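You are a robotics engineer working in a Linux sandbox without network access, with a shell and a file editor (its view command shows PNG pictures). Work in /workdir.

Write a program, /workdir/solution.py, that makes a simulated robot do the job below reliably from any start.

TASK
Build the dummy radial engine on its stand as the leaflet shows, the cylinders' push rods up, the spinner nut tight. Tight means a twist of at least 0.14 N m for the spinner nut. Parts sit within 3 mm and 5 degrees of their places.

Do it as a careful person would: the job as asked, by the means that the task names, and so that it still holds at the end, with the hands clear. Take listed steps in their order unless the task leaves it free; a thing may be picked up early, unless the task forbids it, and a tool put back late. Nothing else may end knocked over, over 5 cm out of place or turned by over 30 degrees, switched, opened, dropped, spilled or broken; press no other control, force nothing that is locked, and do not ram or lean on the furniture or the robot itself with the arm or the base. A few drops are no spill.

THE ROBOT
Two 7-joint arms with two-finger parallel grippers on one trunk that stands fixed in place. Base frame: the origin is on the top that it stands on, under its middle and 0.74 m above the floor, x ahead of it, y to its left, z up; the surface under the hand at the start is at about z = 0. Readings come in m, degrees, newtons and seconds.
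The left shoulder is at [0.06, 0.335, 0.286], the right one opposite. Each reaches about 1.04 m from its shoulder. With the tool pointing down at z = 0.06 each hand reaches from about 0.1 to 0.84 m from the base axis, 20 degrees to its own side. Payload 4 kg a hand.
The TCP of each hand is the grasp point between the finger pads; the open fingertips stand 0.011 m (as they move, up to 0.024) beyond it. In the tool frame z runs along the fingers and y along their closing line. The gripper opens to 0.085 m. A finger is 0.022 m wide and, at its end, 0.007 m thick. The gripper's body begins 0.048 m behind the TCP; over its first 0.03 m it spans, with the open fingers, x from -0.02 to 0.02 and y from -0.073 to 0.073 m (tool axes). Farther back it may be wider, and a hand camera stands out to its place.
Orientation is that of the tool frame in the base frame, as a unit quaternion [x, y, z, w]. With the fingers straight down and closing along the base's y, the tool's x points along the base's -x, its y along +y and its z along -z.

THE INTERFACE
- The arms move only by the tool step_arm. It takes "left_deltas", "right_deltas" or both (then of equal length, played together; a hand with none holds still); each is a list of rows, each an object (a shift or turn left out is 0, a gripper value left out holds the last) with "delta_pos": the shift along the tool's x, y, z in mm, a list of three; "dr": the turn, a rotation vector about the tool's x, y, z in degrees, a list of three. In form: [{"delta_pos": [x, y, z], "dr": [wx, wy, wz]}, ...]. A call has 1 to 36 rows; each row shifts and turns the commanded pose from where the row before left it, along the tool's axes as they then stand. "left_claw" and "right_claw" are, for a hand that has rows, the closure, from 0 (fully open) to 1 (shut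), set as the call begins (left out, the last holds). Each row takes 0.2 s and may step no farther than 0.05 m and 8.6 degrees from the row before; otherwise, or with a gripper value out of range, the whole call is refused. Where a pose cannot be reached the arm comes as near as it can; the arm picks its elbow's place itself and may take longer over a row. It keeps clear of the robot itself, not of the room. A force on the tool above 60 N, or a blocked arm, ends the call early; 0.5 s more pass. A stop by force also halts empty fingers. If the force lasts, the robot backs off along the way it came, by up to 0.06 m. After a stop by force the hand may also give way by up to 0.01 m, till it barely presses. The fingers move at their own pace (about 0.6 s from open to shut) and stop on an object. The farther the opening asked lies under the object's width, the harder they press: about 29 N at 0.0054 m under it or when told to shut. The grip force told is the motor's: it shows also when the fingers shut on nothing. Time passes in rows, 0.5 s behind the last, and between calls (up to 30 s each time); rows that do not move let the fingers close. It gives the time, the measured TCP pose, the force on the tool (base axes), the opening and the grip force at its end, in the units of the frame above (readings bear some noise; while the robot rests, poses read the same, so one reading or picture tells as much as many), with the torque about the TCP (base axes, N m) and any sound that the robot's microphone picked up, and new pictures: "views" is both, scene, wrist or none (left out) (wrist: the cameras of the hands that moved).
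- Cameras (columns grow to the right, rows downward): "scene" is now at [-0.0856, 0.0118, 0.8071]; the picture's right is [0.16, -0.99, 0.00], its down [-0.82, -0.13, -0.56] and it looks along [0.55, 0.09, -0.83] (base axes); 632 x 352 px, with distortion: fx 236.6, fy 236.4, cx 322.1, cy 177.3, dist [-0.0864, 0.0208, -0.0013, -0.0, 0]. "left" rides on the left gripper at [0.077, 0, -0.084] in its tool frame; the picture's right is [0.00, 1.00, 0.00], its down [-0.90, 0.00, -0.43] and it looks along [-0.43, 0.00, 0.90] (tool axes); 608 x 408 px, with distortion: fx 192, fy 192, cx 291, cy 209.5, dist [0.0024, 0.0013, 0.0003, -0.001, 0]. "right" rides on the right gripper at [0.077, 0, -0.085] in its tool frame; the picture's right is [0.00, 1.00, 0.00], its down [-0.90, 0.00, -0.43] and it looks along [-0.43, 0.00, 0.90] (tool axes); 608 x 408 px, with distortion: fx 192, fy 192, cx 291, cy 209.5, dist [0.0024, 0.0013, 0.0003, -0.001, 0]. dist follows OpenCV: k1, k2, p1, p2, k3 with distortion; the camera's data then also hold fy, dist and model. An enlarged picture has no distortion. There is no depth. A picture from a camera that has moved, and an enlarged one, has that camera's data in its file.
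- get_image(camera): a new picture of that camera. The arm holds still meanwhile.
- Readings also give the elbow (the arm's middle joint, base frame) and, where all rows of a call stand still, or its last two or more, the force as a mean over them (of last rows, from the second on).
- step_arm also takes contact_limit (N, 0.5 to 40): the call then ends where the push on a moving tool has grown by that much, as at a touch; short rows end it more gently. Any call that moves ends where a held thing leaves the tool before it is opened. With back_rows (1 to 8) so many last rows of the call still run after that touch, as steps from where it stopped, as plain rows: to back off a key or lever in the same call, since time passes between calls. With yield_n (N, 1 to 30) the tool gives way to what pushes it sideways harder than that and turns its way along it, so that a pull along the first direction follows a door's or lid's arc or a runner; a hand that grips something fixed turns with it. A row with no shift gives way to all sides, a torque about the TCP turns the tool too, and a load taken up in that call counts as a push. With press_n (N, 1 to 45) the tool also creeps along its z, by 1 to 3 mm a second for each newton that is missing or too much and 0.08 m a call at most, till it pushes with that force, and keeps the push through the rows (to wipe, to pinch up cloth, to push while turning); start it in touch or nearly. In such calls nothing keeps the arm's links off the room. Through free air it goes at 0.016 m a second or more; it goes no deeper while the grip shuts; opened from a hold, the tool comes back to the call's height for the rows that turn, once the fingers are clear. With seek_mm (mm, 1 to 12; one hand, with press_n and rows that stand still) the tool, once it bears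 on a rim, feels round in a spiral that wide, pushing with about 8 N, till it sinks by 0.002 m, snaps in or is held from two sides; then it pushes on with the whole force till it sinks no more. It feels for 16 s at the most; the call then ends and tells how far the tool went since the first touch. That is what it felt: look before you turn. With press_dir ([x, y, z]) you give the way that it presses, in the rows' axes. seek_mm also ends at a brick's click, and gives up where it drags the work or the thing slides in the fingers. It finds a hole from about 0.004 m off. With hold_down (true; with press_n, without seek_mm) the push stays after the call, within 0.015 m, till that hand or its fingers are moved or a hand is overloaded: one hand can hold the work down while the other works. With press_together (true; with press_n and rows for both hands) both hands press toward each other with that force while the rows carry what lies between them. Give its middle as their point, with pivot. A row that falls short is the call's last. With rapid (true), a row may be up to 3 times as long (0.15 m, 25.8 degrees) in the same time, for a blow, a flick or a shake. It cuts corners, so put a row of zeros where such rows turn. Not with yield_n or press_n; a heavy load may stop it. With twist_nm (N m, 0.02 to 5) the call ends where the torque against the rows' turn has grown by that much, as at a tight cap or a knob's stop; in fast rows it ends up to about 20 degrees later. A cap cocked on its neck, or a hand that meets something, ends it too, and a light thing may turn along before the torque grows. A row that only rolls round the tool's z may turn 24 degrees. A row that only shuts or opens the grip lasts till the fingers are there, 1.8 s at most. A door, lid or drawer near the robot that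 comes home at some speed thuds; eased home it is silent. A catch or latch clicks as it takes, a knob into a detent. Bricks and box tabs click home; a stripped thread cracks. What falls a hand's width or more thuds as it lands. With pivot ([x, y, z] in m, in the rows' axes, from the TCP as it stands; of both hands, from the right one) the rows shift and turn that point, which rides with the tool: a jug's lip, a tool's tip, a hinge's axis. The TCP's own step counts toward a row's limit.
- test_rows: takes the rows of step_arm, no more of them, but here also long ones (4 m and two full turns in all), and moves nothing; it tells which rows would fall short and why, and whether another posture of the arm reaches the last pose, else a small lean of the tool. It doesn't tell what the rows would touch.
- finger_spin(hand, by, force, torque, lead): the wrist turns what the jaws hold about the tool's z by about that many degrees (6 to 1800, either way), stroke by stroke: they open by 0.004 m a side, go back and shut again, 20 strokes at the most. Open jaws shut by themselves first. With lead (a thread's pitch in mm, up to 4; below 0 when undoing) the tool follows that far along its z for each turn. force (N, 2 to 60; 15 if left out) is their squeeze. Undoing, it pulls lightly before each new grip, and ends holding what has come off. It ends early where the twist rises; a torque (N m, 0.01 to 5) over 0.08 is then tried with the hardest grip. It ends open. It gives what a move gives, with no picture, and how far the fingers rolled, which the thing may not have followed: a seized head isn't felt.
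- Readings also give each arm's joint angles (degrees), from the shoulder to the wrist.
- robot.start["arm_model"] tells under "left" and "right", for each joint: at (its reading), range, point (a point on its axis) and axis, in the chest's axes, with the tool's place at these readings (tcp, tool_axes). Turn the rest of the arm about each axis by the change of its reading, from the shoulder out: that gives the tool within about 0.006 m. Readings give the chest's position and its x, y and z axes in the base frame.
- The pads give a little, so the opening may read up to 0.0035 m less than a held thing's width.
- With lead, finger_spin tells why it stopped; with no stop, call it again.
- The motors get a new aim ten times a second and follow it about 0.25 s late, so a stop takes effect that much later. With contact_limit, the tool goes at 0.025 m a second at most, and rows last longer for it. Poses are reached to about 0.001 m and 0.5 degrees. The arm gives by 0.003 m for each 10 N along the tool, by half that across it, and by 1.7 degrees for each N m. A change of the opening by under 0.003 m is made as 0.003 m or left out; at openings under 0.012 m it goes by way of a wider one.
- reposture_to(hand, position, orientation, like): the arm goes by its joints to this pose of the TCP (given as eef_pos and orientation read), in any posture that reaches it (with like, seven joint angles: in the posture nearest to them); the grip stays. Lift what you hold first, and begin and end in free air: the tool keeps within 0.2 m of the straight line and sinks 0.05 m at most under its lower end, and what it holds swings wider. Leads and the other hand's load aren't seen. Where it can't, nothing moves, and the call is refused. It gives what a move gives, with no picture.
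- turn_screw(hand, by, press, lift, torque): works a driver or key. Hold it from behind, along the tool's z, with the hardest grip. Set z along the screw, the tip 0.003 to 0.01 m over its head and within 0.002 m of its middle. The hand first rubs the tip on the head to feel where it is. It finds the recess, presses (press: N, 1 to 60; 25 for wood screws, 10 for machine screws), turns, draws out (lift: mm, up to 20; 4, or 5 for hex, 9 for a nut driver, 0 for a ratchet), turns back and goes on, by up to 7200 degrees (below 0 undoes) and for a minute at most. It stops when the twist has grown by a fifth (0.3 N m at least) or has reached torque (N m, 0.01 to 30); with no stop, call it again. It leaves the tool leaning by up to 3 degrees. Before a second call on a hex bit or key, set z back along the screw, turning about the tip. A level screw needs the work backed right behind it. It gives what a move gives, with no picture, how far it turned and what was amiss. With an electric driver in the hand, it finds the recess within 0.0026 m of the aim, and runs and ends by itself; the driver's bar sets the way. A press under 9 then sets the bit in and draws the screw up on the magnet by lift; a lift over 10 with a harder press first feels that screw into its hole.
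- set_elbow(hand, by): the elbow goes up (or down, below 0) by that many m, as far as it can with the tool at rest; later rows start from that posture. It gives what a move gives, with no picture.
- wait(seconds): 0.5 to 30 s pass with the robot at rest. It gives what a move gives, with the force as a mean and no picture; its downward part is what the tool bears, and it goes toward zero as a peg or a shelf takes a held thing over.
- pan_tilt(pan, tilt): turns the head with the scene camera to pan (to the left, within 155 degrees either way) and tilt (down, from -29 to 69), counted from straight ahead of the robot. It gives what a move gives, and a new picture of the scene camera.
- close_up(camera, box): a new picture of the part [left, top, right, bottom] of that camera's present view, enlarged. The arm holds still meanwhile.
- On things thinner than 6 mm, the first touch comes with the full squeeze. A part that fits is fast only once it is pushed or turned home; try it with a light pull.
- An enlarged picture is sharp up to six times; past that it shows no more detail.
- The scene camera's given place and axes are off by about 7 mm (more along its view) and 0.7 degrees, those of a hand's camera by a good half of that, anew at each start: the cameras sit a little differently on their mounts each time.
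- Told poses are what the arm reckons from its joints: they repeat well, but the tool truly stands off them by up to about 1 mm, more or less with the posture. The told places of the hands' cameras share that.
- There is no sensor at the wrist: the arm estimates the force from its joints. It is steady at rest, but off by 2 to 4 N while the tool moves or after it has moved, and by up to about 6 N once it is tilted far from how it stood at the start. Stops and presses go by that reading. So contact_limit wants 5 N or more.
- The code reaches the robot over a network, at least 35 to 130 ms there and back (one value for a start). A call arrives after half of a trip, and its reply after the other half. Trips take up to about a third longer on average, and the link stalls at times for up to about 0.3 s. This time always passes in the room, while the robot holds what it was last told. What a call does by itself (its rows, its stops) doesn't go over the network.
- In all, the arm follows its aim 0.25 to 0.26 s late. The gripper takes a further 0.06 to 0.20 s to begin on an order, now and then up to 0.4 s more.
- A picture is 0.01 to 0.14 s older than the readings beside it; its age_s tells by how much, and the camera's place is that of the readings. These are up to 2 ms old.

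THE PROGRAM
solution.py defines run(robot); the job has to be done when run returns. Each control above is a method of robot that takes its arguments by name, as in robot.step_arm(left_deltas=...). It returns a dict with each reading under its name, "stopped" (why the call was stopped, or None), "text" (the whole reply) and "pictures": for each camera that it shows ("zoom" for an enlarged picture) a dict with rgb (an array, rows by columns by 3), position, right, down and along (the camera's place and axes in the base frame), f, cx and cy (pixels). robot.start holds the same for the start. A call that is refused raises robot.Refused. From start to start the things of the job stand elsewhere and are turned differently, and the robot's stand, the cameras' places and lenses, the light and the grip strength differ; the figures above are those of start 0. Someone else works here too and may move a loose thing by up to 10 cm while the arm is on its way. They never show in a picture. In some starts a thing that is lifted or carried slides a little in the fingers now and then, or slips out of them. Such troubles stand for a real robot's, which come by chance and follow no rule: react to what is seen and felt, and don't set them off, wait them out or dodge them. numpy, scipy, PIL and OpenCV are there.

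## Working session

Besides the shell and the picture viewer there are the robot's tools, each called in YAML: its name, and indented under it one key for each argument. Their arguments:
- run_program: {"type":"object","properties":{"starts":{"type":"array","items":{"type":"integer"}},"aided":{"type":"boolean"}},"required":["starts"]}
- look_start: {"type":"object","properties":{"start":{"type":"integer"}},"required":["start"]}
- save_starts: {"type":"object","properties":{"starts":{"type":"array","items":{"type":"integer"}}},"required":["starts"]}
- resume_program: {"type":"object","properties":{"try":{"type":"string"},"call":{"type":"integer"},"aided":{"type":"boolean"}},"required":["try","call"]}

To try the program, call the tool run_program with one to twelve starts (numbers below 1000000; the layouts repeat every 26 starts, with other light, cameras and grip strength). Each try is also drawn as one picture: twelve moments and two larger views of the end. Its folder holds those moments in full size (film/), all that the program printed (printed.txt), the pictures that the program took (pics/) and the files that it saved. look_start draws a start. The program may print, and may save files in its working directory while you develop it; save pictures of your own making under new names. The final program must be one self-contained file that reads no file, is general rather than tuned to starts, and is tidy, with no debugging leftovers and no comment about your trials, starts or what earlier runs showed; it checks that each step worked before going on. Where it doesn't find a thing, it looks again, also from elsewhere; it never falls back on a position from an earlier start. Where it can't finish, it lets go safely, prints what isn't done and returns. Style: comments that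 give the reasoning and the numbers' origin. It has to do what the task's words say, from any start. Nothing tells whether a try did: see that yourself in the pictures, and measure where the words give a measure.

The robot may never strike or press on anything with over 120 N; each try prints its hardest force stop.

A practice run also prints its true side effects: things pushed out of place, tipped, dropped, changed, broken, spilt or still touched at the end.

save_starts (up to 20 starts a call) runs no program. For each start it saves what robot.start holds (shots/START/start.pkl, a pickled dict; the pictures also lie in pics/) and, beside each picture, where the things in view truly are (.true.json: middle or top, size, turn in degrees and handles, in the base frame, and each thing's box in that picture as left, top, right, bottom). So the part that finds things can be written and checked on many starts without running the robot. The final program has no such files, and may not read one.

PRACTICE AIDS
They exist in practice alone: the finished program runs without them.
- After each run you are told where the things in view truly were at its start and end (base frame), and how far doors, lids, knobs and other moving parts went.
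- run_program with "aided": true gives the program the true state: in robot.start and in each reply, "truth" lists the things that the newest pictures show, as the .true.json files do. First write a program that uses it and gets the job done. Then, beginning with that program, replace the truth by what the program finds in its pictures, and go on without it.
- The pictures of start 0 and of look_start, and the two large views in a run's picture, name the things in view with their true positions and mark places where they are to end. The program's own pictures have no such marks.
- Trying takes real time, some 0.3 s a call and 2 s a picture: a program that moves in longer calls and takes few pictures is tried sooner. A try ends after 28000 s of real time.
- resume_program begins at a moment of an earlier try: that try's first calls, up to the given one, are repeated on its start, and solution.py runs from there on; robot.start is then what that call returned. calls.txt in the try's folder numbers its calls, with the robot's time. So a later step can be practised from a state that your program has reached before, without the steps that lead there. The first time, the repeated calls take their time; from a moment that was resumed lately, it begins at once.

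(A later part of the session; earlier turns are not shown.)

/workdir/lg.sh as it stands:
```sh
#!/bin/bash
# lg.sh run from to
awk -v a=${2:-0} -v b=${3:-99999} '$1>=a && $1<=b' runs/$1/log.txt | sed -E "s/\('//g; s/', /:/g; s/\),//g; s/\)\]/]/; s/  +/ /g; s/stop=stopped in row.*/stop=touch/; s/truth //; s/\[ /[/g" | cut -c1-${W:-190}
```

run_program:
  starts: [3,5,6,7,8,54,56,64,41,45]
  aided: true

```text
start 3: the program ran to its end; ended at 532 s after 313 calls; force stops 0; side effects: none; picture: runs/020_start3/film.png
truly, at the start (base frame, m): finned cylinder middle [0.617, 0.224, 0.015], turned 65.0 degrees; finned cylinder middle [0.864, 0.27, 0.015], turned -147.0 degrees; finned cylinder middle [0.601, 0.368, 0.015], turned 89.0 degrees; finned cylinder middle [0.798, 0.192, 0.015], turned 159.0 degrees; finned cylinder middle [0.709, 0.295, 0.015], turned 85.0 degrees; finned cylinder middle [0.555, 0.098, 0.015], turned -128.0 degrees; finned cylinder middle [0.702, 0.115, 0.015], turned 23.0 degrees; crankcase cover middle [0.22, 0.141, 0.015], turned 136.0 degrees; ignition ring middle [0.054, 0.191, 0.005], turned -111.0 degrees; drive hub middle [0.325, 0.059, 0.006], turned 173.0 degrees; wooden propeller middle [0.434, 0.277, 0.006], turned 158.0 degrees; propeller washer middle [0.257, 0.306, 0.016], turned 149.0 degrees; spinner nut middle [0.343, 0.371, 0.013], turned 75.0 degrees; leaflet middle [0.458, -0.115, 0.133], turned 170.0 degrees; washer peg middle [0.257, 0.306, 0.011], turned 149.0 degrees
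truly, at the end (base frame, m): finned cylinder middle [0.617, 0.225, 0.015], turned 65.0 degrees; finned cylinder middle [0.446, 0.121, 0.059], turned -38.0 degrees; finned cylinder middle [0.375, 0.209, 0.059], turned 116.0 degrees; finned cylinder middle [0.343, 0.17, 0.059], turned 167.0 degrees; finned cylinder middle [0.425, 0.209, 0.059], turned 64.0 degrees; finned cylinder middle [0.354, 0.121, 0.059], turned -141.0 degrees; finned cylinder middle [0.456, 0.17, 0.059], turned 13.0 degrees; crankcase cover middle [0.22, 0.141, 0.015], turned 136.0 degrees; ignition ring middle [0.054, 0.191, 0.005], turned -111.0 degrees; drive hub middle [0.601, 0.06, 0.006], turned 173.0 degrees; wooden propeller middle [0.649, 0.303, 0.023], turned -120.0 degrees; propeller washer middle [0.257, 0.306, 0.016], turned 149.0 degrees; spinner nut middle [0.343, 0.371, 0.013], turned 75.0 degrees
Setback: the fingers missed the propeller.
Not finished: no cylinder can be found and reached. Still to be fitted: cylinder, cover, ignition ring, drive hub, propeller, washer, spinner nut.

start 5: the program ran to its end; ended at 1119 s after 666 calls; force stops 0; side effects: none; picture: runs/020_start5/film.png
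truly, at the start (base frame, m): finned cylinder middle [0.477, 0.3, 0.015], turned 9.0 degrees; finned cylinder middle [0.546, 0.244, 0.015], turned -77.0 degrees; finned cylinder middle [0.7, 0.173, 0.015], turned 70.0 degrees; finned cylinder middle [0.609, 0.192, 0.015], turned 81.0 degrees; finned cylinder middle [0.724, 0.064, 0.015], turned 180.0 degrees; finned cylinder middle [0.812, 0.151, 0.015], turned -143.0 degrees; finned cylinder middle [0.561, 0.086, 0.015], turned 10.0 degrees; crankcase cover middle [0.169, 0.04, 0.015], turned 92.0 degrees; ignition ring middle [-0.034, 0.154, 0.005], turned -58.0 degrees; drive hub middle [0.497, 0.089, 0.006], turned -104.0 degrees; wooden propeller middle [0.27, 0.174, 0.006], turned 96.0 degrees; propeller washer middle [0.162, 0.359, 0.016], turned 171.0 degrees; spinner nut middle [0.195, 0.125, 0.013], turned -103.0 degrees; leaflet middle [0.453, -0.122, 0.133], turned 164.0 degrees; washer peg middle [0.162, 0.359, 0.011], turned 171.0 degrees
truly, at the end (base frame, m): finned cylinder middle [0.457, 0.17, 0.059], turned 13.0 degrees; finned cylinder middle [0.4, 0.099, 0.059], turned -90.0 degrees; finned cylinder middle [0.426, 0.21, 0.059], turned 64.0 degrees; finned cylinder middle [0.375, 0.21, 0.059], turned 115.0 degrees; finned cylinder middle [0.343, 0.17, 0.059], turned 167.0 degrees; finned cylinder middle [0.354, 0.121, 0.059], turned -142.0 degrees; finned cylinder middle [0.446, 0.121, 0.059], turned -38.0 degrees; crankcase cover middle [0.4, 0.157, 0.083], turned 93.0 degrees; ignition ring middle [0.4, 0.158, 0.087], turned -59.0 degrees; wooden propeller middle [0.4, 0.157, 0.116], turned 159.0 degrees; propeller washer middle [0.4, 0.157, 0.124], turned 171.0 degrees; spinner nut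 middle [0.66, 0.21, 0.017], turned -127.0 degrees
Setback: the fingers missed the propeller.
Setback: reposture_to was refused: it found no way there; nothing moved.
Setback: reposture_to was refused: it found no way there; nothing moved.
Setback: reposture_to was refused: it found no way there; nothing moved.
Setback: reposture_to was refused: it found no way there; nothing moved.
Setback: reposture_to was refused: it found no way there; nothing moved.
Setback: reposture_to was refused: it found no way there; nothing moved.
Setback: reposture_to was refused: it found no way there; nothing moved.
Setback: reposture_to was refused: it found no way there; nothing moved.
Setback: reposture_to was refused: it found no way there; nothing moved.
Setback: reposture_to was refused: it found no way there; nothing moved.
Setback: reposture_to was refused: it found no way there; nothing moved.
Setback: reposture_to was refused: it found no way there; nothing moved.
Setback: reposture_to was refused: it found no way there; nothing moved.
Setback: reposture_to was refused: it found no way there; nothing moved.
Not finished: the spinner nut could not be fitted. Still to be fitted: spinner nut.

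start 6: the program ran to its end; ended at 915 s after 631 calls; force stops 0; side effects: none; picture: runs/020_start6/film.png
truly, at the start (base frame, m): finned cylinder middle [0.596, 0.264, 0.015], turned -47.0 degrees; finned cylinder middle [0.785, 0.066, 0.015], turned -3.0 degrees; finned cylinder middle [0.396, 0.351, 0.015], turned -151.0 degrees; finned cylinder middle [0.534, 0.096, 0.015], turned 94.0 degrees; finned cylinder middle [0.808, 0.248, 0.015], turned 81.0 degrees; finned cylinder middle [0.613, 0.178, 0.015], turned 126.0 degrees; finned cylinder middle [0.731, 0.264, 0.015], turned 42.0 degrees; crankcase cover middle [0.297, 0.291, 0.015], turned 72.0 degrees; ignition ring middle [0.328, 0.116, 0.005], turned 19.0 degrees; drive hub middle [0.296, 0.209, 0.006], turned 81.0 degrees; wooden propeller middle [0.622, 0.349, 0.006], turned -167.0 degrees; propeller washer middle [0.158, 0.314, 0.016], turned -157.0 degrees; spinner nut middle [0.146, 0.141, 0.013], turned -126.0 degrees; leaflet middle [0.43, -0.07, 0.133], turned 179.0 degrees
truly, at the end (base frame, m): finned cylinder middle [0.496, 0.171, 0.059], turned -38.0 degrees; finned cylinder middle [0.507, 0.22, 0.059], turned 13.0 degrees; finned cylinder middle [0.405, 0.17, 0.059], turned -141.0 degrees; finned cylinder middle [0.425, 0.26, 0.059], turned 116.0 degrees; finned cylinder middle [0.45, 0.148, 0.059], turned -90.0 degrees; finned cylinder middle [0.393, 0.22, 0.059], turned 167.0 degrees; finned cylinder middle [0.476, 0.26, 0.059], turned 64.0 degrees; crankcase cover middle [0.45, 0.207, 0.083], turned 72.0 degrees; ignition ring middle [0.45, 0.207, 0.087], turned 20.0 degrees; drive hub middle [0.45, 0.207, 0.104], turned 82.0 degrees; wooden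 propeller middle [0.45, 0.207, 0.116], turned -179.0 degrees; propeller washer middle [0.45, 0.207, 0.124], turned -127.0 degrees; spinner nut middle [0.631, 0.149, 0.017], turned 52.0 degrees
Setback: the fingers missed the cylinder.
Setback: reposture_to was refused: it found no way there; nothing moved.
Setback: reposture_to was refused: it found no way there; nothing moved.
Setback: reposture_to was refused: it found no way there; nothing moved.
Setback: reposture_to was refused: it found no way there; nothing moved.
Setback: reposture_to was refused: it found no way there; nothing moved.
Setback: reposture_to was refused: it found no way there; nothing moved.
Setback: reposture_to was refused: it found no way there; nothing moved.
Setback: reposture_to was refused: it found no way there; nothing moved.
Setback: reposture_to was refused: it found no way there; nothing moved.
Setback: reposture_to was refused: it found no way there; nothing moved.
Setback: reposture_to was refused: it found no way there; nothing moved.
Setback: reposture_to was refused: it found no way there; nothing moved.
Setback: reposture_to was refused: it found no way there; nothing moved.
Not finished: the spinner nut could not be fitted. Still to be fitted: spinner nut.

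start 7: the program ran to its end; ended at 1059 s after 525 calls; force stops 0; side effects: none; picture: runs/020_start7/film.png
truly, at the start (base frame, m): finned cylinder middle [0.601, 0.268, 0.015], turned 140.0 degrees; finned cylinder middle [0.693, 0.344, 0.015], turned 40.0 degrees; finned cylinder middle [0.701, 0.029, 0.015], turned -37.0 degrees; finned cylinder middle [0.685, 0.147, 0.015], turned 152.0 degrees; finned cylinder middle [0.532, 0.172, 0.015], turned -148.0 degrees; finned cylinder middle [0.446, 0.27, 0.015], turned -34.0 degrees; finned cylinder middle [0.61, 0.107, 0.015], turned 75.0 degrees; crankcase cover middle [-0.051, 0.2, 0.015], turned -3.0 degrees; ignition ring middle [0.07, 0.238, 0.005], turned -150.0 degrees; drive hub middle [0.213, 0.245, 0.006], turned -143.0 degrees; wooden propeller middle [0.291, 0.169, 0.006], turned -96.0 degrees; propeller washer middle [0.273, 0.346, 0.016], turned 159.0 degrees; spinner nut middle [0.352, 0.363, 0.013], turned 141.0 degrees; leaflet middle [0.404, -0.097, 0.133], turned 176.0 degrees
truly, at the end (base frame, m): finned cylinder middle [0.375, 0.209, 0.059], turned 116.0 degrees; finned cylinder middle [0.425, 0.209, 0.059], turned 64.0 degrees; finned cylinder middle [0.457, 0.17, 0.059], turned 13.0 degrees; finned cylinder middle [0.343, 0.17, 0.059], turned 167.0 degrees; finned cylinder middle [0.354, 0.121, 0.059], turned -142.0 degrees; finned cylinder middle [0.446, 0.12, 0.059], turned -39.0 degrees; finned cylinder middle [0.4, 0.098, 0.059], turned -90.0 degrees; crankcase cover middle [0.4, 0.157, 0.083], turned -4.0 degrees; ignition ring middle [0.4, 0.156, 0.087], turned -150.0 degrees; drive hub middle [0.4, 0.157, 0.104], turned -144.0 degrees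; wooden propeller middle [0.4, 0.157, 0.116], turned 0.0 degrees; propeller washer middle [0.4, 0.157, 0.124], turned 158.0 degrees; spinner nut middle [0.4, 0.157, 0.143], turned 76.0 degrees
Setback: the fingers missed the propeller.
Setback: the fingers missed the propeller.
Setback: the fingers missed the propeller.
Setback: the cylinder slipped out.
Setback: the fingers met something beside the drive hub.
Setback: the fingers missed the drive hub.
Setback: the left arm was stopped: stopped in row 2 (left hand): the held thing left the tool; the commanded pose is now the measured one.
Setback: the spinner nut slipped out.
The engine is built and its nut is tight.

start 8: the program ran to its end; ended at 728 s after 462 calls; force stops 0; side effects: none; picture: runs/020_start8/film.png
truly, at the start (base frame, m): finned cylinder middle [0.712, 0.342, 0.015], turned 36.0 degrees; finned cylinder middle [0.543, 0.25, 0.015], turned 19.0 degrees; finned cylinder middle [0.741, 0.199, 0.015], turned -169.0 degrees; finned cylinder middle [0.636, 0.245, 0.015], turned -155.0 degrees; finned cylinder middle [0.509, 0.08, 0.015], turned -169.0 degrees; finned cylinder middle [0.636, 0.136, 0.015], turned -87.0 degrees; finned cylinder middle [0.539, 0.148, 0.015], turned 96.0 degrees; crankcase cover middle [0.147, 0.159, 0.015], turned 11.0 degrees; ignition ring middle [-0.038, 0.285, 0.005], turned -165.0 degrees; drive hub middle [0.247, 0.036, 0.006], turned -34.0 degrees; wooden propeller middle [0.371, 0.311, 0.006], turned -5.0 degrees; propeller washer middle [0.171, 0.337, 0.016], turned -164.0 degrees; spinner nut middle [0.286, 0.13, 0.013], turned -172.0 degrees; leaflet middle [0.523, -0.114, 0.133], turned 171.0 degrees; washer peg middle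 [0.171, 0.337, 0.011], turned -164.0 degrees
truly, at the end (base frame, m): finned cylinder middle [0.425, 0.21, 0.059], turned 65.0 degrees; finned cylinder middle [0.457, 0.17, 0.059], turned 13.0 degrees; finned cylinder middle [0.343, 0.17, 0.059], turned 167.0 degrees; finned cylinder middle [0.354, 0.12, 0.059], turned -141.0 degrees; finned cylinder middle [0.375, 0.21, 0.059], turned 115.0 degrees; finned cylinder middle [0.4, 0.098, 0.059], turned -90.0 degrees; finned cylinder middle [0.446, 0.12, 0.059], turned -38.0 degrees; crankcase cover middle [0.4, 0.157, 0.083], turned 8.0 degrees; ignition ring middle [0.4, 0.157, 0.087], turned -165.0 degrees; wooden propeller middle [0.4, 0.157, 0.116], turned 0.0 degrees; propeller washer middle [0.4, 0.157, 0.124], turned -156.0 degrees; spinner nut middle [0.286, 0.13, 0.013], turned -172.0 degrees
Setback: the cylinder does not go on.
Setback: the cylinder slipped out.
Setback: reposture_to was refused: it found no way there; nothing moved.
Setback: the cover does not go on.
Not finished: no spinner nut can be found and reached. Still to be fitted: spinner nut.

start 54: the program ran to its end; ended at 620 s after 421 calls; force stops 0; side effects: none; picture: runs/020_start54/film.png
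truly, at the start (base frame, m): finned cylinder middle [0.282, -0.265, 0.015], turned -108.0 degrees; finned cylinder middle [0.191, -0.057, 0.015], turned 31.0 degrees; finned cylinder middle [0.261, 0.173, 0.015], turned 35.0 degrees; finned cylinder middle [0.268, -0.11, 0.015], turned 70.0 degrees; finned cylinder middle [0.392, 0.0, 0.015], turned 130.0 degrees; finned cylinder middle [0.225, 0.077, 0.015], turned 125.0 degrees; finned cylinder middle [0.368, 0.108, 0.015], turned 108.0 degrees; crankcase cover middle [0.622, 0.219, 0.015], turned 62.0 degrees; ignition ring middle [0.767, 0.411, 0.005], turned 94.0 degrees; drive hub middle [0.58, 0.294, 0.006], turned -170.0 degrees; wooden propeller middle [0.652, 0.087, 0.006], turned -125.0 degrees; propeller washer middle [0.68, 0.299, 0.016], turned 26.0 degrees; spinner nut middle [0.755, 0.2, 0.013], turned -163.0 degrees; leaflet middle [0.405, 0.415, 0.133], turned 36.0 degrees
truly, at the end (base frame, m): finned cylinder middle [0.484, 0.117, 0.059], turned -71.0 degrees; finned cylinder middle [0.514, 0.203, 0.059], turned 32.0 degrees; finned cylinder middle [0.52, 0.153, 0.059], turned -20.0 degrees; finned cylinder middle [0.471, 0.23, 0.059], turned 83.0 degrees; finned cylinder middle [0.406, 0.166, 0.059], turned -174.0 degrees; finned cylinder middle [0.433, 0.122, 0.059], turned -122.0 degrees; finned cylinder middle [0.423, 0.214, 0.059], turned 135.0 degrees; crankcase cover middle [0.465, 0.172, 0.083], turned 76.0 degrees; ignition ring middle [0.465, 0.172, 0.087], turned 109.0 degrees; drive hub middle [0.465, 0.172, 0.104], turned -155.0 degrees; wooden propeller middle [0.465, 0.172, 0.116], turned -136.0 degrees; propeller washer middle [0.465, 0.172, 0.124], turned 37.0 degrees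; spinner nut middle [0.39, 0.0, 0.017], turned -128.0 degrees
Not finished: no spinner nut can be found and reached. Still to be fitted: spinner nut.

start 56: the program ran to its end; ended at 986 s after 456 calls; force stops 0; side effects: none; picture: runs/020_start56/film.png
truly, at the start (base frame, m): finned cylinder middle [0.533, 0.276, 0.015], turned -97.0 degrees; finned cylinder middle [0.674, 0.285, 0.015], turned 154.0 degrees; finned cylinder middle [0.549, 0.076, 0.015], turned -123.0 degrees; finned cylinder middle [0.762, 0.098, 0.015], turned 97.0 degrees; finned cylinder middle [0.78, 0.249, 0.015], turned 30.0 degrees; finned cylinder middle [0.596, 0.31, 0.015], turned -64.0 degrees; finned cylinder middle [0.64, 0.085, 0.015], turned 10.0 degrees; crankcase cover middle [0.172, 0.132, 0.015], turned 40.0 degrees; ignition ring middle [0.069, 0.228, 0.005], turned -107.0 degrees; drive hub middle [0.02, 0.127, 0.006], turned 132.0 degrees; wooden propeller middle [0.359, 0.269, 0.006], turned 166.0 degrees; propeller washer middle [0.198, 0.321, 0.016], turned -159.0 degrees; spinner nut middle [0.289, 0.18, 0.013], turned 144.0 degrees; leaflet middle [0.4, -0.113, 0.133], turned 179.0 degrees; washer peg middle [0.198, 0.321, 0.011], turned -159.0 degrees
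truly, at the end (base frame, m): finned cylinder middle [0.4, 0.098, 0.059], turned -90.0 degrees; finned cylinder middle [0.343, 0.17, 0.059], turned 168.0 degrees; finned cylinder middle [0.354, 0.12, 0.059], turned -141.0 degrees; finned cylinder middle [0.425, 0.21, 0.059], turned 65.0 degrees; finned cylinder middle [0.374, 0.21, 0.059], turned 116.0 degrees; finned cylinder middle [0.445, 0.12, 0.059], turned -38.0 degrees; finned cylinder middle [0.457, 0.17, 0.059], turned 13.0 degrees; crankcase cover middle [0.4, 0.157, 0.083], turned 41.0 degrees; ignition ring middle [0.4, 0.157, 0.087], turned -76.0 degrees; drive hub middle [0.4, 0.157, 0.104], turned 132.0 degrees; wooden propeller middle [0.4, 0.157, 0.116], turned 1.0 degrees; spinner nut middle [0.4, 0.157, 0.143], turned 75.0 degrees
Setback: the fingers missed the propeller.
Setback: reposture_to was refused: it found no way there; nothing moved.
Setback: reposture_to was refused: it found no way there; nothing moved.
Setback: reposture_to was refused: it found no way there; nothing moved.
Setback: reposture_to was refused: it found no way there; nothing moved.
Setback: reposture_to was refused: it found no way there; nothing moved.
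Setback: reposture_to was refused: it found no way there; nothing moved.
Setback: reposture_to was refused: it found no way there; nothing moved.
Setback: reposture_to was refused: it found no way there; nothing moved.
Setback: reposture_to was refused: it found no way there; nothing moved.
Setback: reposture_to was refused: it found no way there; nothing moved.
Setback: reposture_to was refused: it found no way there; nothing moved.
Setback: reposture_to was refused: it found no way there; nothing moved.
Setback: reposture_to was refused: it found no way there; nothing moved.
The engine is built and its nut is tight.

start 64: the program ran to its end; ended at 791 s after 475 calls; force stops 0; side effects: radial nut is still touched; picture: runs/020_start64/film.png
truly, at the start (base frame, m): finned cylinder middle [0.263, -0.409, 0.015], turned 163.0 degrees; finned cylinder middle [0.154, -0.384, 0.015], turned 172.0 degrees; finned cylinder middle [0.317, -0.319, 0.015], turned 94.0 degrees; finned cylinder middle [0.19, -0.132, 0.015], turned 2.0 degrees; finned cylinder middle [0.16, -0.239, 0.015], turned -41.0 degrees; finned cylinder middle [0.32, -0.119, 0.015], turned 55.0 degrees; finned cylinder middle [0.245, -0.315, 0.015], turned 48.0 degrees; crankcase cover middle [0.835, -0.279, 0.015], turned -49.0 degrees; ignition ring middle [0.635, -0.253, 0.005], turned 25.0 degrees; drive hub middle [0.434, -0.088, 0.006], turned 73.0 degrees; wooden propeller middle [0.519, -0.382, 0.006], turned 10.0 degrees; propeller washer middle [0.723, -0.335, 0.016], turned 2.0 degrees; spinner nut middle [0.374, -0.289, 0.013], turned 88.0 degrees; leaflet middle [0.511, 0.076, 0.133], turned -9.0 degrees
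truly, at the end (base frame, m): finned cylinder middle [0.425, -0.259, 0.059], turned -116.0 degrees; finned cylinder middle [0.393, -0.22, 0.059], turned -167.0 degrees; finned cylinder middle [0.405, -0.171, 0.059], turned 142.0 degrees; finned cylinder middle [0.507, -0.22, 0.059], turned -13.0 degrees; finned cylinder middle [0.475, -0.259, 0.059], turned -65.0 degrees; finned cylinder middle [0.496, -0.171, 0.059], turned 38.0 degrees; finned cylinder middle [0.45, -0.149, 0.059], turned 90.0 degrees; crankcase cover middle [0.45, -0.207, 0.083], turned -49.0 degrees; ignition ring middle [0.451, -0.207, 0.087], turned 24.0 degrees; drive hub middle [0.45, -0.207, 0.104], turned 76.0 degrees; wooden propeller middle [0.45, -0.207, 0.116], turned 1.0 degrees; propeller washer middle [0.45, -0.207, 0.124], turned 2.0 degrees; spinner nut middle [0.599, -0.636, 0.603], turned -179.0 degrees
Setback: the fingers missed the cylinder.
Setback: reposture_to was refused: it found no way there; nothing moved.
Setback: reposture_to was refused: it found no way there; nothing moved.
Setback: reposture_to was refused: it found no way there; nothing moved.
Setback: reposture_to was refused: it found no way there; nothing moved.
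Setback: reposture_to was refused: it found no way there; nothing moved.
Setback: reposture_to was refused: it found no way there; nothing moved.
Setback: reposture_to was refused: it found no way there; nothing moved.
Setback: reposture_to was refused: it found no way there; nothing moved.
Setback: reposture_to was refused: it found no way there; nothing moved.
Setback: reposture_to was refused: it found no way there; nothing moved.
Setback: reposture_to was refused: it found no way there; nothing moved.
Setback: reposture_to was refused: it found no way there; nothing moved.
Setback: reposture_to was refused: it found no way there; nothing moved.
Setback: reposture_to was refused: it found no way there; nothing moved.
Not finished: the spinner nut could not be fitted. Still to be fitted: spinner nut.

start 41: the program ran to its end; ended at 11 s after 6 calls; force stops 0; side effects: none; picture: runs/020_start41/film.png
truly, at the start (base frame, m): finned cylinder middle [0.597, 0.201, 0.015], turned -112.0 degrees; finned cylinder middle [0.64, 0.13, 0.015], turned 11.0 degrees; finned cylinder middle [0.46, 0.395, 0.015], turned 161.0 degrees; finned cylinder middle [0.616, 0.414, 0.015], turned -156.0 degrees; finned cylinder middle [0.814, 0.287, 0.015], turned 68.0 degrees; finned cylinder middle [0.742, 0.212, 0.015], turned -120.0 degrees; finned cylinder middle [0.658, 0.321, 0.015], turned -91.0 degrees; crankcase cover middle [0.131, 0.14, 0.015], turned 32.0 degrees; ignition ring middle [0.265, 0.074, 0.005], turned -60.0 degrees; drive hub middle [0.285, 0.263, 0.006], turned -87.0 degrees; wooden propeller middle [0.494, 0.305, 0.006], turned 1.0 degrees; propeller washer middle [0.327, 0.338, 0.016], turned -144.0 degrees; spinner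 nut middle [0.183, 0.392, 0.013], turned 92.0 degrees; leaflet middle [0.548, -0.025, 0.133], turned -179.0 degrees; washer peg middle [0.327, 0.338, 0.011], turned -144.0 degrees
truly, at the end (base frame, m): finned cylinder middle [0.597, 0.201, 0.015], turned -112.0 degrees; finned cylinder middle [0.64, 0.13, 0.015], turned 11.0 degrees; finned cylinder middle [0.46, 0.395, 0.015], turned 161.0 degrees; finned cylinder middle [0.616, 0.414, 0.015], turned -156.0 degrees; finned cylinder middle [0.814, 0.287, 0.015], turned 68.0 degrees; finned cylinder middle [0.742, 0.212, 0.015], turned -120.0 degrees; finned cylinder middle [0.658, 0.321, 0.015], turned -91.0 degrees; crankcase cover middle [0.131, 0.14, 0.015], turned 32.0 degrees; ignition ring middle [0.265, 0.074, 0.005], turned -60.0 degrees; drive hub middle [0.285, 0.263, 0.006], turned -87.0 degrees; wooden propeller middle [0.494, 0.305, 0.006], turned 1.0 degrees; propeller washer middle [0.327, 0.338, 0.016], turned -144.0 degrees; spinner nut middle [0.183, 0.392, 0.013], turned 92.0 degrees; leaflet middle [0.548, -0.025, 0.133], turned -179.0 degrees; washer peg middle [0.327, 0.338, 0.011], turned -144.0 degrees
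Nothing is done: the stand is not in sight.

start 45: the program ran to its end; ended at 519 s after 281 calls; force stops 0; side effects: radial cylinder1 is still touched; picture: runs/020_start45/film.png
truly, at the start (base frame, m): finned cylinder middle [0.355, -0.283, 0.015], turned -17.0 degrees; finned cylinder middle [0.154, -0.265, 0.015], turned -141.0 degrees; finned cylinder middle [0.071, -0.101, 0.015], turned -156.0 degrees; finned cylinder middle [0.24, -0.083, 0.015], turned 162.0 degrees; finned cylinder middle [0.243, -0.162, 0.015], turned 111.0 degrees; finned cylinder middle [0.259, -0.382, 0.015], turned 94.0 degrees; finned cylinder middle [0.15, -0.183, 0.015], turned 106.0 degrees; crankcase cover middle [0.843, -0.33, 0.015], turned -172.0 degrees; ignition ring middle [0.794, -0.096, 0.005], turned -177.0 degrees; drive hub middle [0.744, -0.363, 0.006], turned 96.0 degrees; wooden propeller middle [0.467, -0.356, 0.006], turned -179.0 degrees; propeller washer middle [0.644, -0.396, 0.016], turned -35.0 degrees; spinner nut middle [0.672, -0.128, 0.013], turned 22.0 degrees; leaflet middle [0.445, 0.084, 0.133], turned 9.0 degrees; washer peg middle [0.644, -0.396, 0.011], turned -35.0 degrees
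truly, at the end (base frame, m): finned cylinder middle [0.506, -0.221, 0.059], turned -13.0 degrees; finned cylinder middle [0.602, -0.639, 0.587], turned 29.0 degrees; finned cylinder middle [0.071, -0.101, 0.015], turned -156.0 degrees; finned cylinder middle [0.393, -0.22, 0.059], turned -167.0 degrees; finned cylinder middle [0.45, -0.149, 0.059], turned 90.0 degrees; finned cylinder middle [0.259, -0.382, 0.015], turned 94.0 degrees; finned cylinder middle [0.404, -0.171, 0.059], turned 141.0 degrees; crankcase cover middle [0.843, -0.33, 0.015], turned -172.0 degrees; ignition ring middle [0.794, -0.096, 0.005], turned -177.0 degrees; drive hub middle [0.744, -0.363, 0.006], turned 96.0 degrees; wooden propeller middle [0.467, -0.356, 0.006], turned -179.0 degrees; spinner nut middle [0.672, -0.128, 0.013], turned 22.0 degrees
Setback: the cylinder does not go on.
Setback: reposture_to was refused: it found no way there; nothing moved.
Setback: reposture_to was refused: it found no way there; nothing moved.
Setback: reposture_to was refused: it found no way there; nothing moved.
Setback: reposture_to was refused: it found no way there; nothing moved.
Setback: reposture_to was refused: it found no way there; nothing moved.
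Setback: reposture_to was refused: it found no way there; nothing moved.
Setback: reposture_to was refused: it found no way there; nothing moved.
Setback: reposture_to was refused: it found no way there; nothing moved.
Setback: reposture_to was refused: it found no way there; nothing moved.
Setback: reposture_to was refused: it found no way there; nothing moved.
Setback: reposture_to was refused: it found no way there; nothing moved.
Setback: reposture_to was refused: it found no way there; nothing moved.
Setback: reposture_to was refused: it found no way there; nothing moved.
Setback: reposture_to was refused: it found no way there; nothing moved.
Setback: reposture_to was refused: it found no way there; nothing moved.
Setback: reposture_to was refused: it found no way there; nothing moved.
Not finished: the cylinder could not be fitted. Still to be fitted: cylinder, cylinder, cylinder, cover, ignition ring, drive hub, propeller, washer, spinner nut.
```

```bash
cd /workdir && for r in 5 6 8 56 64 45; do echo == $r; n=$(grep -n "refused" runs/020_start$r/log.txt | head -1 | cut -d: -f1); sed -n "$((n-5)),$((n+2))p" runs/020_start$r/log.txt | cut -c1-170; done; ls runs/020_start5; grep -n -i "refus" runs/020_start5/calls.txt | head -5
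```

```text
== 5
794 PLAN spinner nut left [0.66  0.27  0.016] span 26 leans [0.] play 0.016 cost 2  
803 survey 104 1
803 found 105 spinner nut yaw 86 up 1.00 m 1.90 [0.662 0.27  0.017] [('spi', 2.8), ('spi', 2.22), ('spi', 1.96)] truth spinner  d=[ 0.3  0.5 -0.5] yaw -112.0 tilt 0
803 glide margin [0.057]
809 shut z=27.6 off=[[-0.1   0.24 -0.53] [ 0.07 -0.09  0.06]] F=[ 0.3 -0.9  0.5] w=26.0 stop=None
810 PRINT Setback: reposture_to was refused: it found no way there; nothing moved.
818 held 106 spinner nut 1.4 [[0.38 0.12 0.12] [-0.   -0.01  0.  ]] w=26.0 truth spinner  d=[ 0.7 -0.1  0.1] yaw -112.0 tilt 0
820 set down z=27.3 off=[[-0.   -0.39 -2.11] [ 0.06 -0.1   0.06]] F=[-2.1 -1.   2.8] w=26.0 stop=None
== 6
622 PLAN spinner nut left [0.63  0.15  0.017] span 26 leans [0.] play 0.016 cost 2  
627 survey 99 1
627 found 100 spinner nut yaw -111 up 1.00 m 1.88 [0.631 0.149 0.017] [('spi', 2.78), ('spi', 2.62), ('spi', 1.85)] truth spinner  d=[-0.4  0.5 -0.5] yaw 54.0 tilt 0
627 glide margin [0.057]
633 shut z=27.1 off=[[-0.3  -0.01 -0.07] [-0.03 -0.16  0.11]] F=[0.5 0.  0.8] w=25.2 stop=None
634 PRINT Setback: reposture_to was refused: it found no way there; nothing moved.
641 held 101 spinner nut 1.34 [[ 0.11 -0.11  0.06] [ 0.   -0.05  0.  ]] w=25.2 truth spinner  d=[ 0.1  0.4 -0.6] yaw 54.0 tilt 0
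644 set down z=27.0 off=[[0. 0. 0.] [-0.  0.  0.]] F=[-0.6  0.7  0. ] w=25.2 stop=stopped in row 1 (left hand): the force on the tool changed by as much as was asked; the
== 8
400 PLAN cover left [0.148 0.16  0.015] span 30 leans [15.] play 0.016 cost 19  
411 survey 63 1
411 found 64 cover yaw -0 up 1.00 m 2.70 [0.147 0.159 0.015] [('cov', 3.6), ('cov', 3.4), ('spi', 1.32)] truth crankcas d=[ 0.  -0.1  0. ] yaw 11.0 tilt 0
411 glide margin [0.026]
417 shut z=43.6 off=[[ 0.44  0.11 -0.73] [-0.08  0.01  0.07]] F=[ 1.2 -2.6  1. ] w=30.0 stop=None
418 PRINT Setback: reposture_to was refused: it found no way there; nothing moved.
427 held 65 cover 1.26 [[0.14 0.02 0.33] [0.01 0.02 0.  ]] w=30.0 truth crankcas d=[ 0.5 -0.2 -0.1] yaw 11.0 tilt 0
430 set down z=43.2 off=[[ 0.5   0.19 -2.07] [-0.14  0.12  0.06]] F=[-1.3 -1.6  3.5] w=30.0 stop=None
== 56
495 PLAN ignition ring left [0.067 0.228 0.005] span 46 leans [30.] play 0.016 cost 31  
512 survey 73 1
512 found 74 ignition ring yaw -0 up 1.00 m 2.67 [0.068 0.228 0.005] [('ign', 3.57), ('ign', 3.37)] truth ignition d=[-0.6  0.4  0. ] yaw -107.0 tilt 0
512 glide margin [0.]
518 shut z=26.2 off=[[-0.5  -0.06 -0.07] [ 0.14  0.25 -0.21]] F=[0.  0.7 1.9] w=44.9 stop=None
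519 PRINT Setback: reposture_to was refused: it found no way there; nothing moved.
524 PRINT Setback: reposture_to was refused: it found no way there; nothing moved.
526 PRINT Setback: reposture_to was refused: it found no way there; nothing moved.
== 64
600 FITTED 91 washer 0.86 [[-0.25 -0.22  0.22] [-0.    0.05 -0.01]] truth propelle d=[ 0.9 -0.  -0.5] yaw 2.0 tilt 0
601 PLAN spinner nut right [0.152 0.123 0.016] span 26 leans [0.] play 0.016 cost 5  
610 survey 92 1
610 found 93 spinner nut yaw -5 up -0.16 m 1.51 [0.15  0.123 0.013] [('spi', 2.41), ('spi', 2.39), ('spi', 2.3)] truth spinner  d=[0.8 1.4 0.7] yaw 119.0 tilt 99
610 PLAN spinner nut right [0.15  0.123 0.013] span 26 leans [ 60. -39.] play 0.016 cost 131 fetch 
622 PRINT Setback: reposture_to was refused: it found no way there; nothing moved.
625 PLAN spinner nut right [0.15  0.123 0.013] span 26 leans [ 60. -39.] play 0.016 cost 137 fetch 
628 PRINT Setback: reposture_to was refused: it found no way there; nothing moved.
== 45
441 PLAN cylinder right [ 0.155 -0.265  0.015] span 26 leans [30.] play 0.016 cost 93 fetch 
456 survey 60 1
456 found 61 cylinder yaw -142 up 1.00 m 2.36 [ 0.155 -0.264  0.015] [('cyl', 3.26), ('cyl', 3.08), ('spi', 2.25)] truth finned c d=[0.8 0.6 0.4] yaw -141.0 tilt 0
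456 glide margin [0.019]
462 shut z=31.3 off=[[ 0.21 -0.25 -0.23] [-0.09  0.03 -0.08]] F=[ 0.7 -1.3  1.3] w=25.7 stop=None
466 PRINT Setback: reposture_to was refused: it found no way there; nothing moved.
469 PRINT Setback: reposture_to was refused: it found no way there; nothing moved.
471 PRINT Setback: reposture_to was refused: it found no way there; nothing moved.
calls.txt
film
film.png
k002_found.pkl
k003_found.pkl
k004_found.pkl
k005_found.pkl
k006_found.pkl
k007_found.pkl
k008_found.pkl
k009_found.pkl
k010_found.pkl
k011_found.pkl
k012_found.pkl
k014_found.pkl
k015_found.pkl
k016_found.pkl
k017_found.pkl
k019_found.pkl
k020_found.pkl
k022_found.pkl
k023_found.pkl
k025_found.pkl
k026_found.pkl
k028_found.pkl
k030_found.pkl
k031_held.pkl
k033_found.pkl
k035_found.pkl
k037_found.pkl
k038_found.pkl
k039_held.pkl
k042_found.pkl
k044_found.pkl
k045_held.pkl
k048_found.pkl
k049_held.pkl
k052_found.pkl
k053_found.pkl
k054_held.pkl
k057_found.pkl
k058_held.pkl
k061_found.pkl
k062_held.pkl
k065_found.pkl
k067_found.pkl
k069_found.pkl
k070_held.pkl
k073_found.pkl
k074_held.pkl
k075_held.pkl
k078_found.pkl
k079_held.pkl
k082_found.pkl
k084_found.pkl
k085_held.pkl
k086_held.pkl
k089_found.pkl
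k090_held.pkl
k093_found.pkl
k094_found.pkl
k095_found.pkl
k096_held.pkl
k099_found.pkl
k100_held.pkl
k102_found.pkl
k103_held.pkl
k105_found.pkl
k106_held.pkl
k108_found.pkl
k109_held.pkl
k111_found.pkl
k112_held.pkl
k114_found.pkl
k115_held.pkl
k117_found.pkl
k118_held.pkl
k120_found.pkl
k121_held.pkl
k123_found.pkl
k124_held.pkl
k126_found.pkl
k127_held.pkl
k129_found.pkl
k130_held.pkl
k132_found.pkl
k133_held.pkl
k135_found.pkl
k136_held.pkl
k138_found.pkl
k139_held.pkl
k141_found.pkl
k142_held.pkl
k144_found.pkl
k145_held.pkl
log.txt
pics
printed.txt
solution.py
v001_survey.jpg
v013_survey.jpg
v018_survey.jpg
v021_survey.jpg
v024_survey.jpg
v027_survey.jpg
v029_survey.jpg
v032_survey.jpg
v034_survey.jpg
v036_survey.jpg
v040_fitted.jpg
v041_survey.jpg
v043_survey.jpg
v046_fitted.jpg
v047_survey.jpg
v050_fitted.jpg
v051_survey.jpg
v055_fitted.jpg
v056_survey.jpg
v059_fitted.jpg
v060_survey.jpg
v063_fitted.jpg
v064_survey.jpg
v066_survey.jpg
v068_survey.jpg
v071_fitted.jpg
v072_survey.jpg
v076_fitted.jpg
v077_survey.jpg
v080_fitted.jpg
v081_survey.jpg
v083_survey.jpg
v087_fitted.jpg
v088_survey.jpg
v091_fitted.jpg
v092_survey.jpg
v097_fitted.jpg
v098_survey.jpg
v101_survey.jpg
v104_survey.jpg
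v107_survey.jpg
v110_survey.jpg
v113_survey.jpg
v116_survey.jpg
v119_survey.jpg
v122_survey.jpg
v125_survey.jpg
v128_survey.jpg
v131_survey.jpg
v134_survey.jpg
v137_survey.jpg
v140_survey.jpg
v143_survey.jpg
```

```bash
cd /workdir && grep -n " 80[0-9]\.\| 81[0-9]\." runs/020_start5/calls.txt | head -14 | cut -c1-330; tail -5 runs/020_start45/calls.txt | cut -c1-400; ./lg.sh 020_start56 519 620 | cut -c1-150 | head -30
```

```text
414:414 801.7 s reposture_to
415:415 802.7 s step_arm
416:416 802.8 s get_image
417:417 803.0 s close_up
418:418 804.8 s step_arm
419:419 807.3 s step_arm
420:420 809.0 s step_arm
421:421 810.4 s step_arm
422:422 813.2 s wait
423:423 814.8 s step_arm
424:424 816.1 s reposture_to
425:425 817.5 s step_arm
426:426 817.6 s close_up
427:427 819.6 s step_arm
260 508.2 s wait
261 510.9 s wait
262 514.8 s reposture_to
263 517.8 s reposture_to
264 519.2 s reposture_to
519 PRINT Setback: reposture_to was refused: it found no way there; nothing moved.
524 PRINT Setback: reposture_to was refused: it found no way there; nothing moved.
526 PRINT Setback: reposture_to was refused: it found no way there; nothing moved.
529 PRINT Setback: reposture_to was refused: it found no way there; nothing moved.
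532 PRINT Setback: reposture_to was refused: it found no way there; nothing moved.
534 PRINT Setback: reposture_to was refused: it found no way there; nothing moved.
537 PRINT Setback: reposture_to was refused: it found no way there; nothing moved.
540 PRINT Setback: reposture_to was refused: it found no way there; nothing moved.
542 PRINT Setback: reposture_to was refused: it found no way there; nothing moved.
545 PRINT Setback: reposture_to was refused: it found no way there; nothing moved.
548 PRINT Setback: reposture_to was refused: it found no way there; nothing moved.
551 PRINT Setback: reposture_to was refused: it found no way there; nothing moved.
553 PRINT Setback: reposture_to was refused: it found no way there; nothing moved.
577 held 75 ignition ring 1.35 [[1.03 -0.04 0.05] [0. -0.08 0. ]] w=44.9 ignition d=[470.4 42.2 34.8] yaw -107.0 tilt 0
581 set down z=26.1 off=[[0. 0. -0.] [-0. -0. -0.]] F=[-2. 1. 1.8] w=44.9 stop=touch
583 PLAN ignition ring left [0.54 0.27 0.005] span 46 leans [30.] play 0.016 cost -112 
586 survey 76 1
586 found 77 ignition ring yaw 45 up 1.00 m 2.72 [0.541 0.269 0.005] [ign:3.62 ign:3.42] finned c d=[7.6 -6.8 -10. ] yaw -97.0 tilt 0
586 glide margin [0.053]
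592 shut z=25.9 off=[[0.18 -0.26 0.07] [0. 0.04 0.06]] F=[0.1 1.5 0.5] w=44.9 stop=None
597 held 78 ignition ring 1.41 [[0.49 -0.1 -0.2 ] [-0.01 -0.17 -0. ]] w=44.9 ignition d=[329.5 -71.1 147.7] yaw -107.0 tilt 0
602 depth [[0.05 0.35 0.91] [0.11 0.16 0.09]] [-0.6 1. 1. ] True
604 FITTED 79 ignition ring 0.91 [[-0.08 -0.06 0.59] [-0.27 0.14 0.02]] ignition d=[330.2 -71.3 81.5] yaw -107.0 tilt 0
605 PLAN drive hub left [0.018 0.127 0.006] span 26 leans [30.] play 0.016 cost 34 
615 survey 80 1
615 found 81 drive hub yaw 0 up 1.00 m 2.91 [0.02 0.128 0.006] [dri:3.81 dri:3.61 spi:3.17] drive hu d=[-0.4 0.8 0. ] yaw 132.0 tilt 0
615 glide margin [0.002]
```

```bash
cd /workdir && ls runs/020_start45/pics | tail -4; cat runs/020_start45/pics/$(ls runs/020_start45/pics | grep json | tail -1) | head -c 900; echo; grep -n " 45[0-9]\.\| 46[0-9]\." runs/020_start45/calls.txt; grep -n " 63[0-9]\." runs/020_start6/calls.txt; du -sh runs; df -h . | tail -1; nproc
```

```text
272_right.json
272_right.png
273_zoom.json
273_zoom.png
{"position": [0.177, -0.2465, 0.2125], "right": [-0.6218, 0.7832, 0.0009], "down": [0.7809, 0.62, -0.0771], "along": [-0.0609, -0.0473, -0.9971], "f": 741.4, "cx": 301.7, "cy": 268.5, "age_s": 0.04}
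236:236 455.0 s reposture_to
237:237 456.0 s step_arm
238:238 456.1 s get_image
239:239 456.3 s close_up
240:240 459.1 s step_arm
241:241 461.4 s step_arm
242:242 462.4 s step_arm
243:243 464.0 s step_arm
244:244 466.0 s reposture_to
245:245 468.6 s wait
402:402 631.5 s step_arm
403:403 632.6 s step_arm
404:404 634.0 s step_arm
405:405 636.7 s wait
406:406 638.2 s step_arm
407:407 639.6 s reposture_to
2.5G	runs
/dev/vda        252G  4.0G   78G   5% /
2
```

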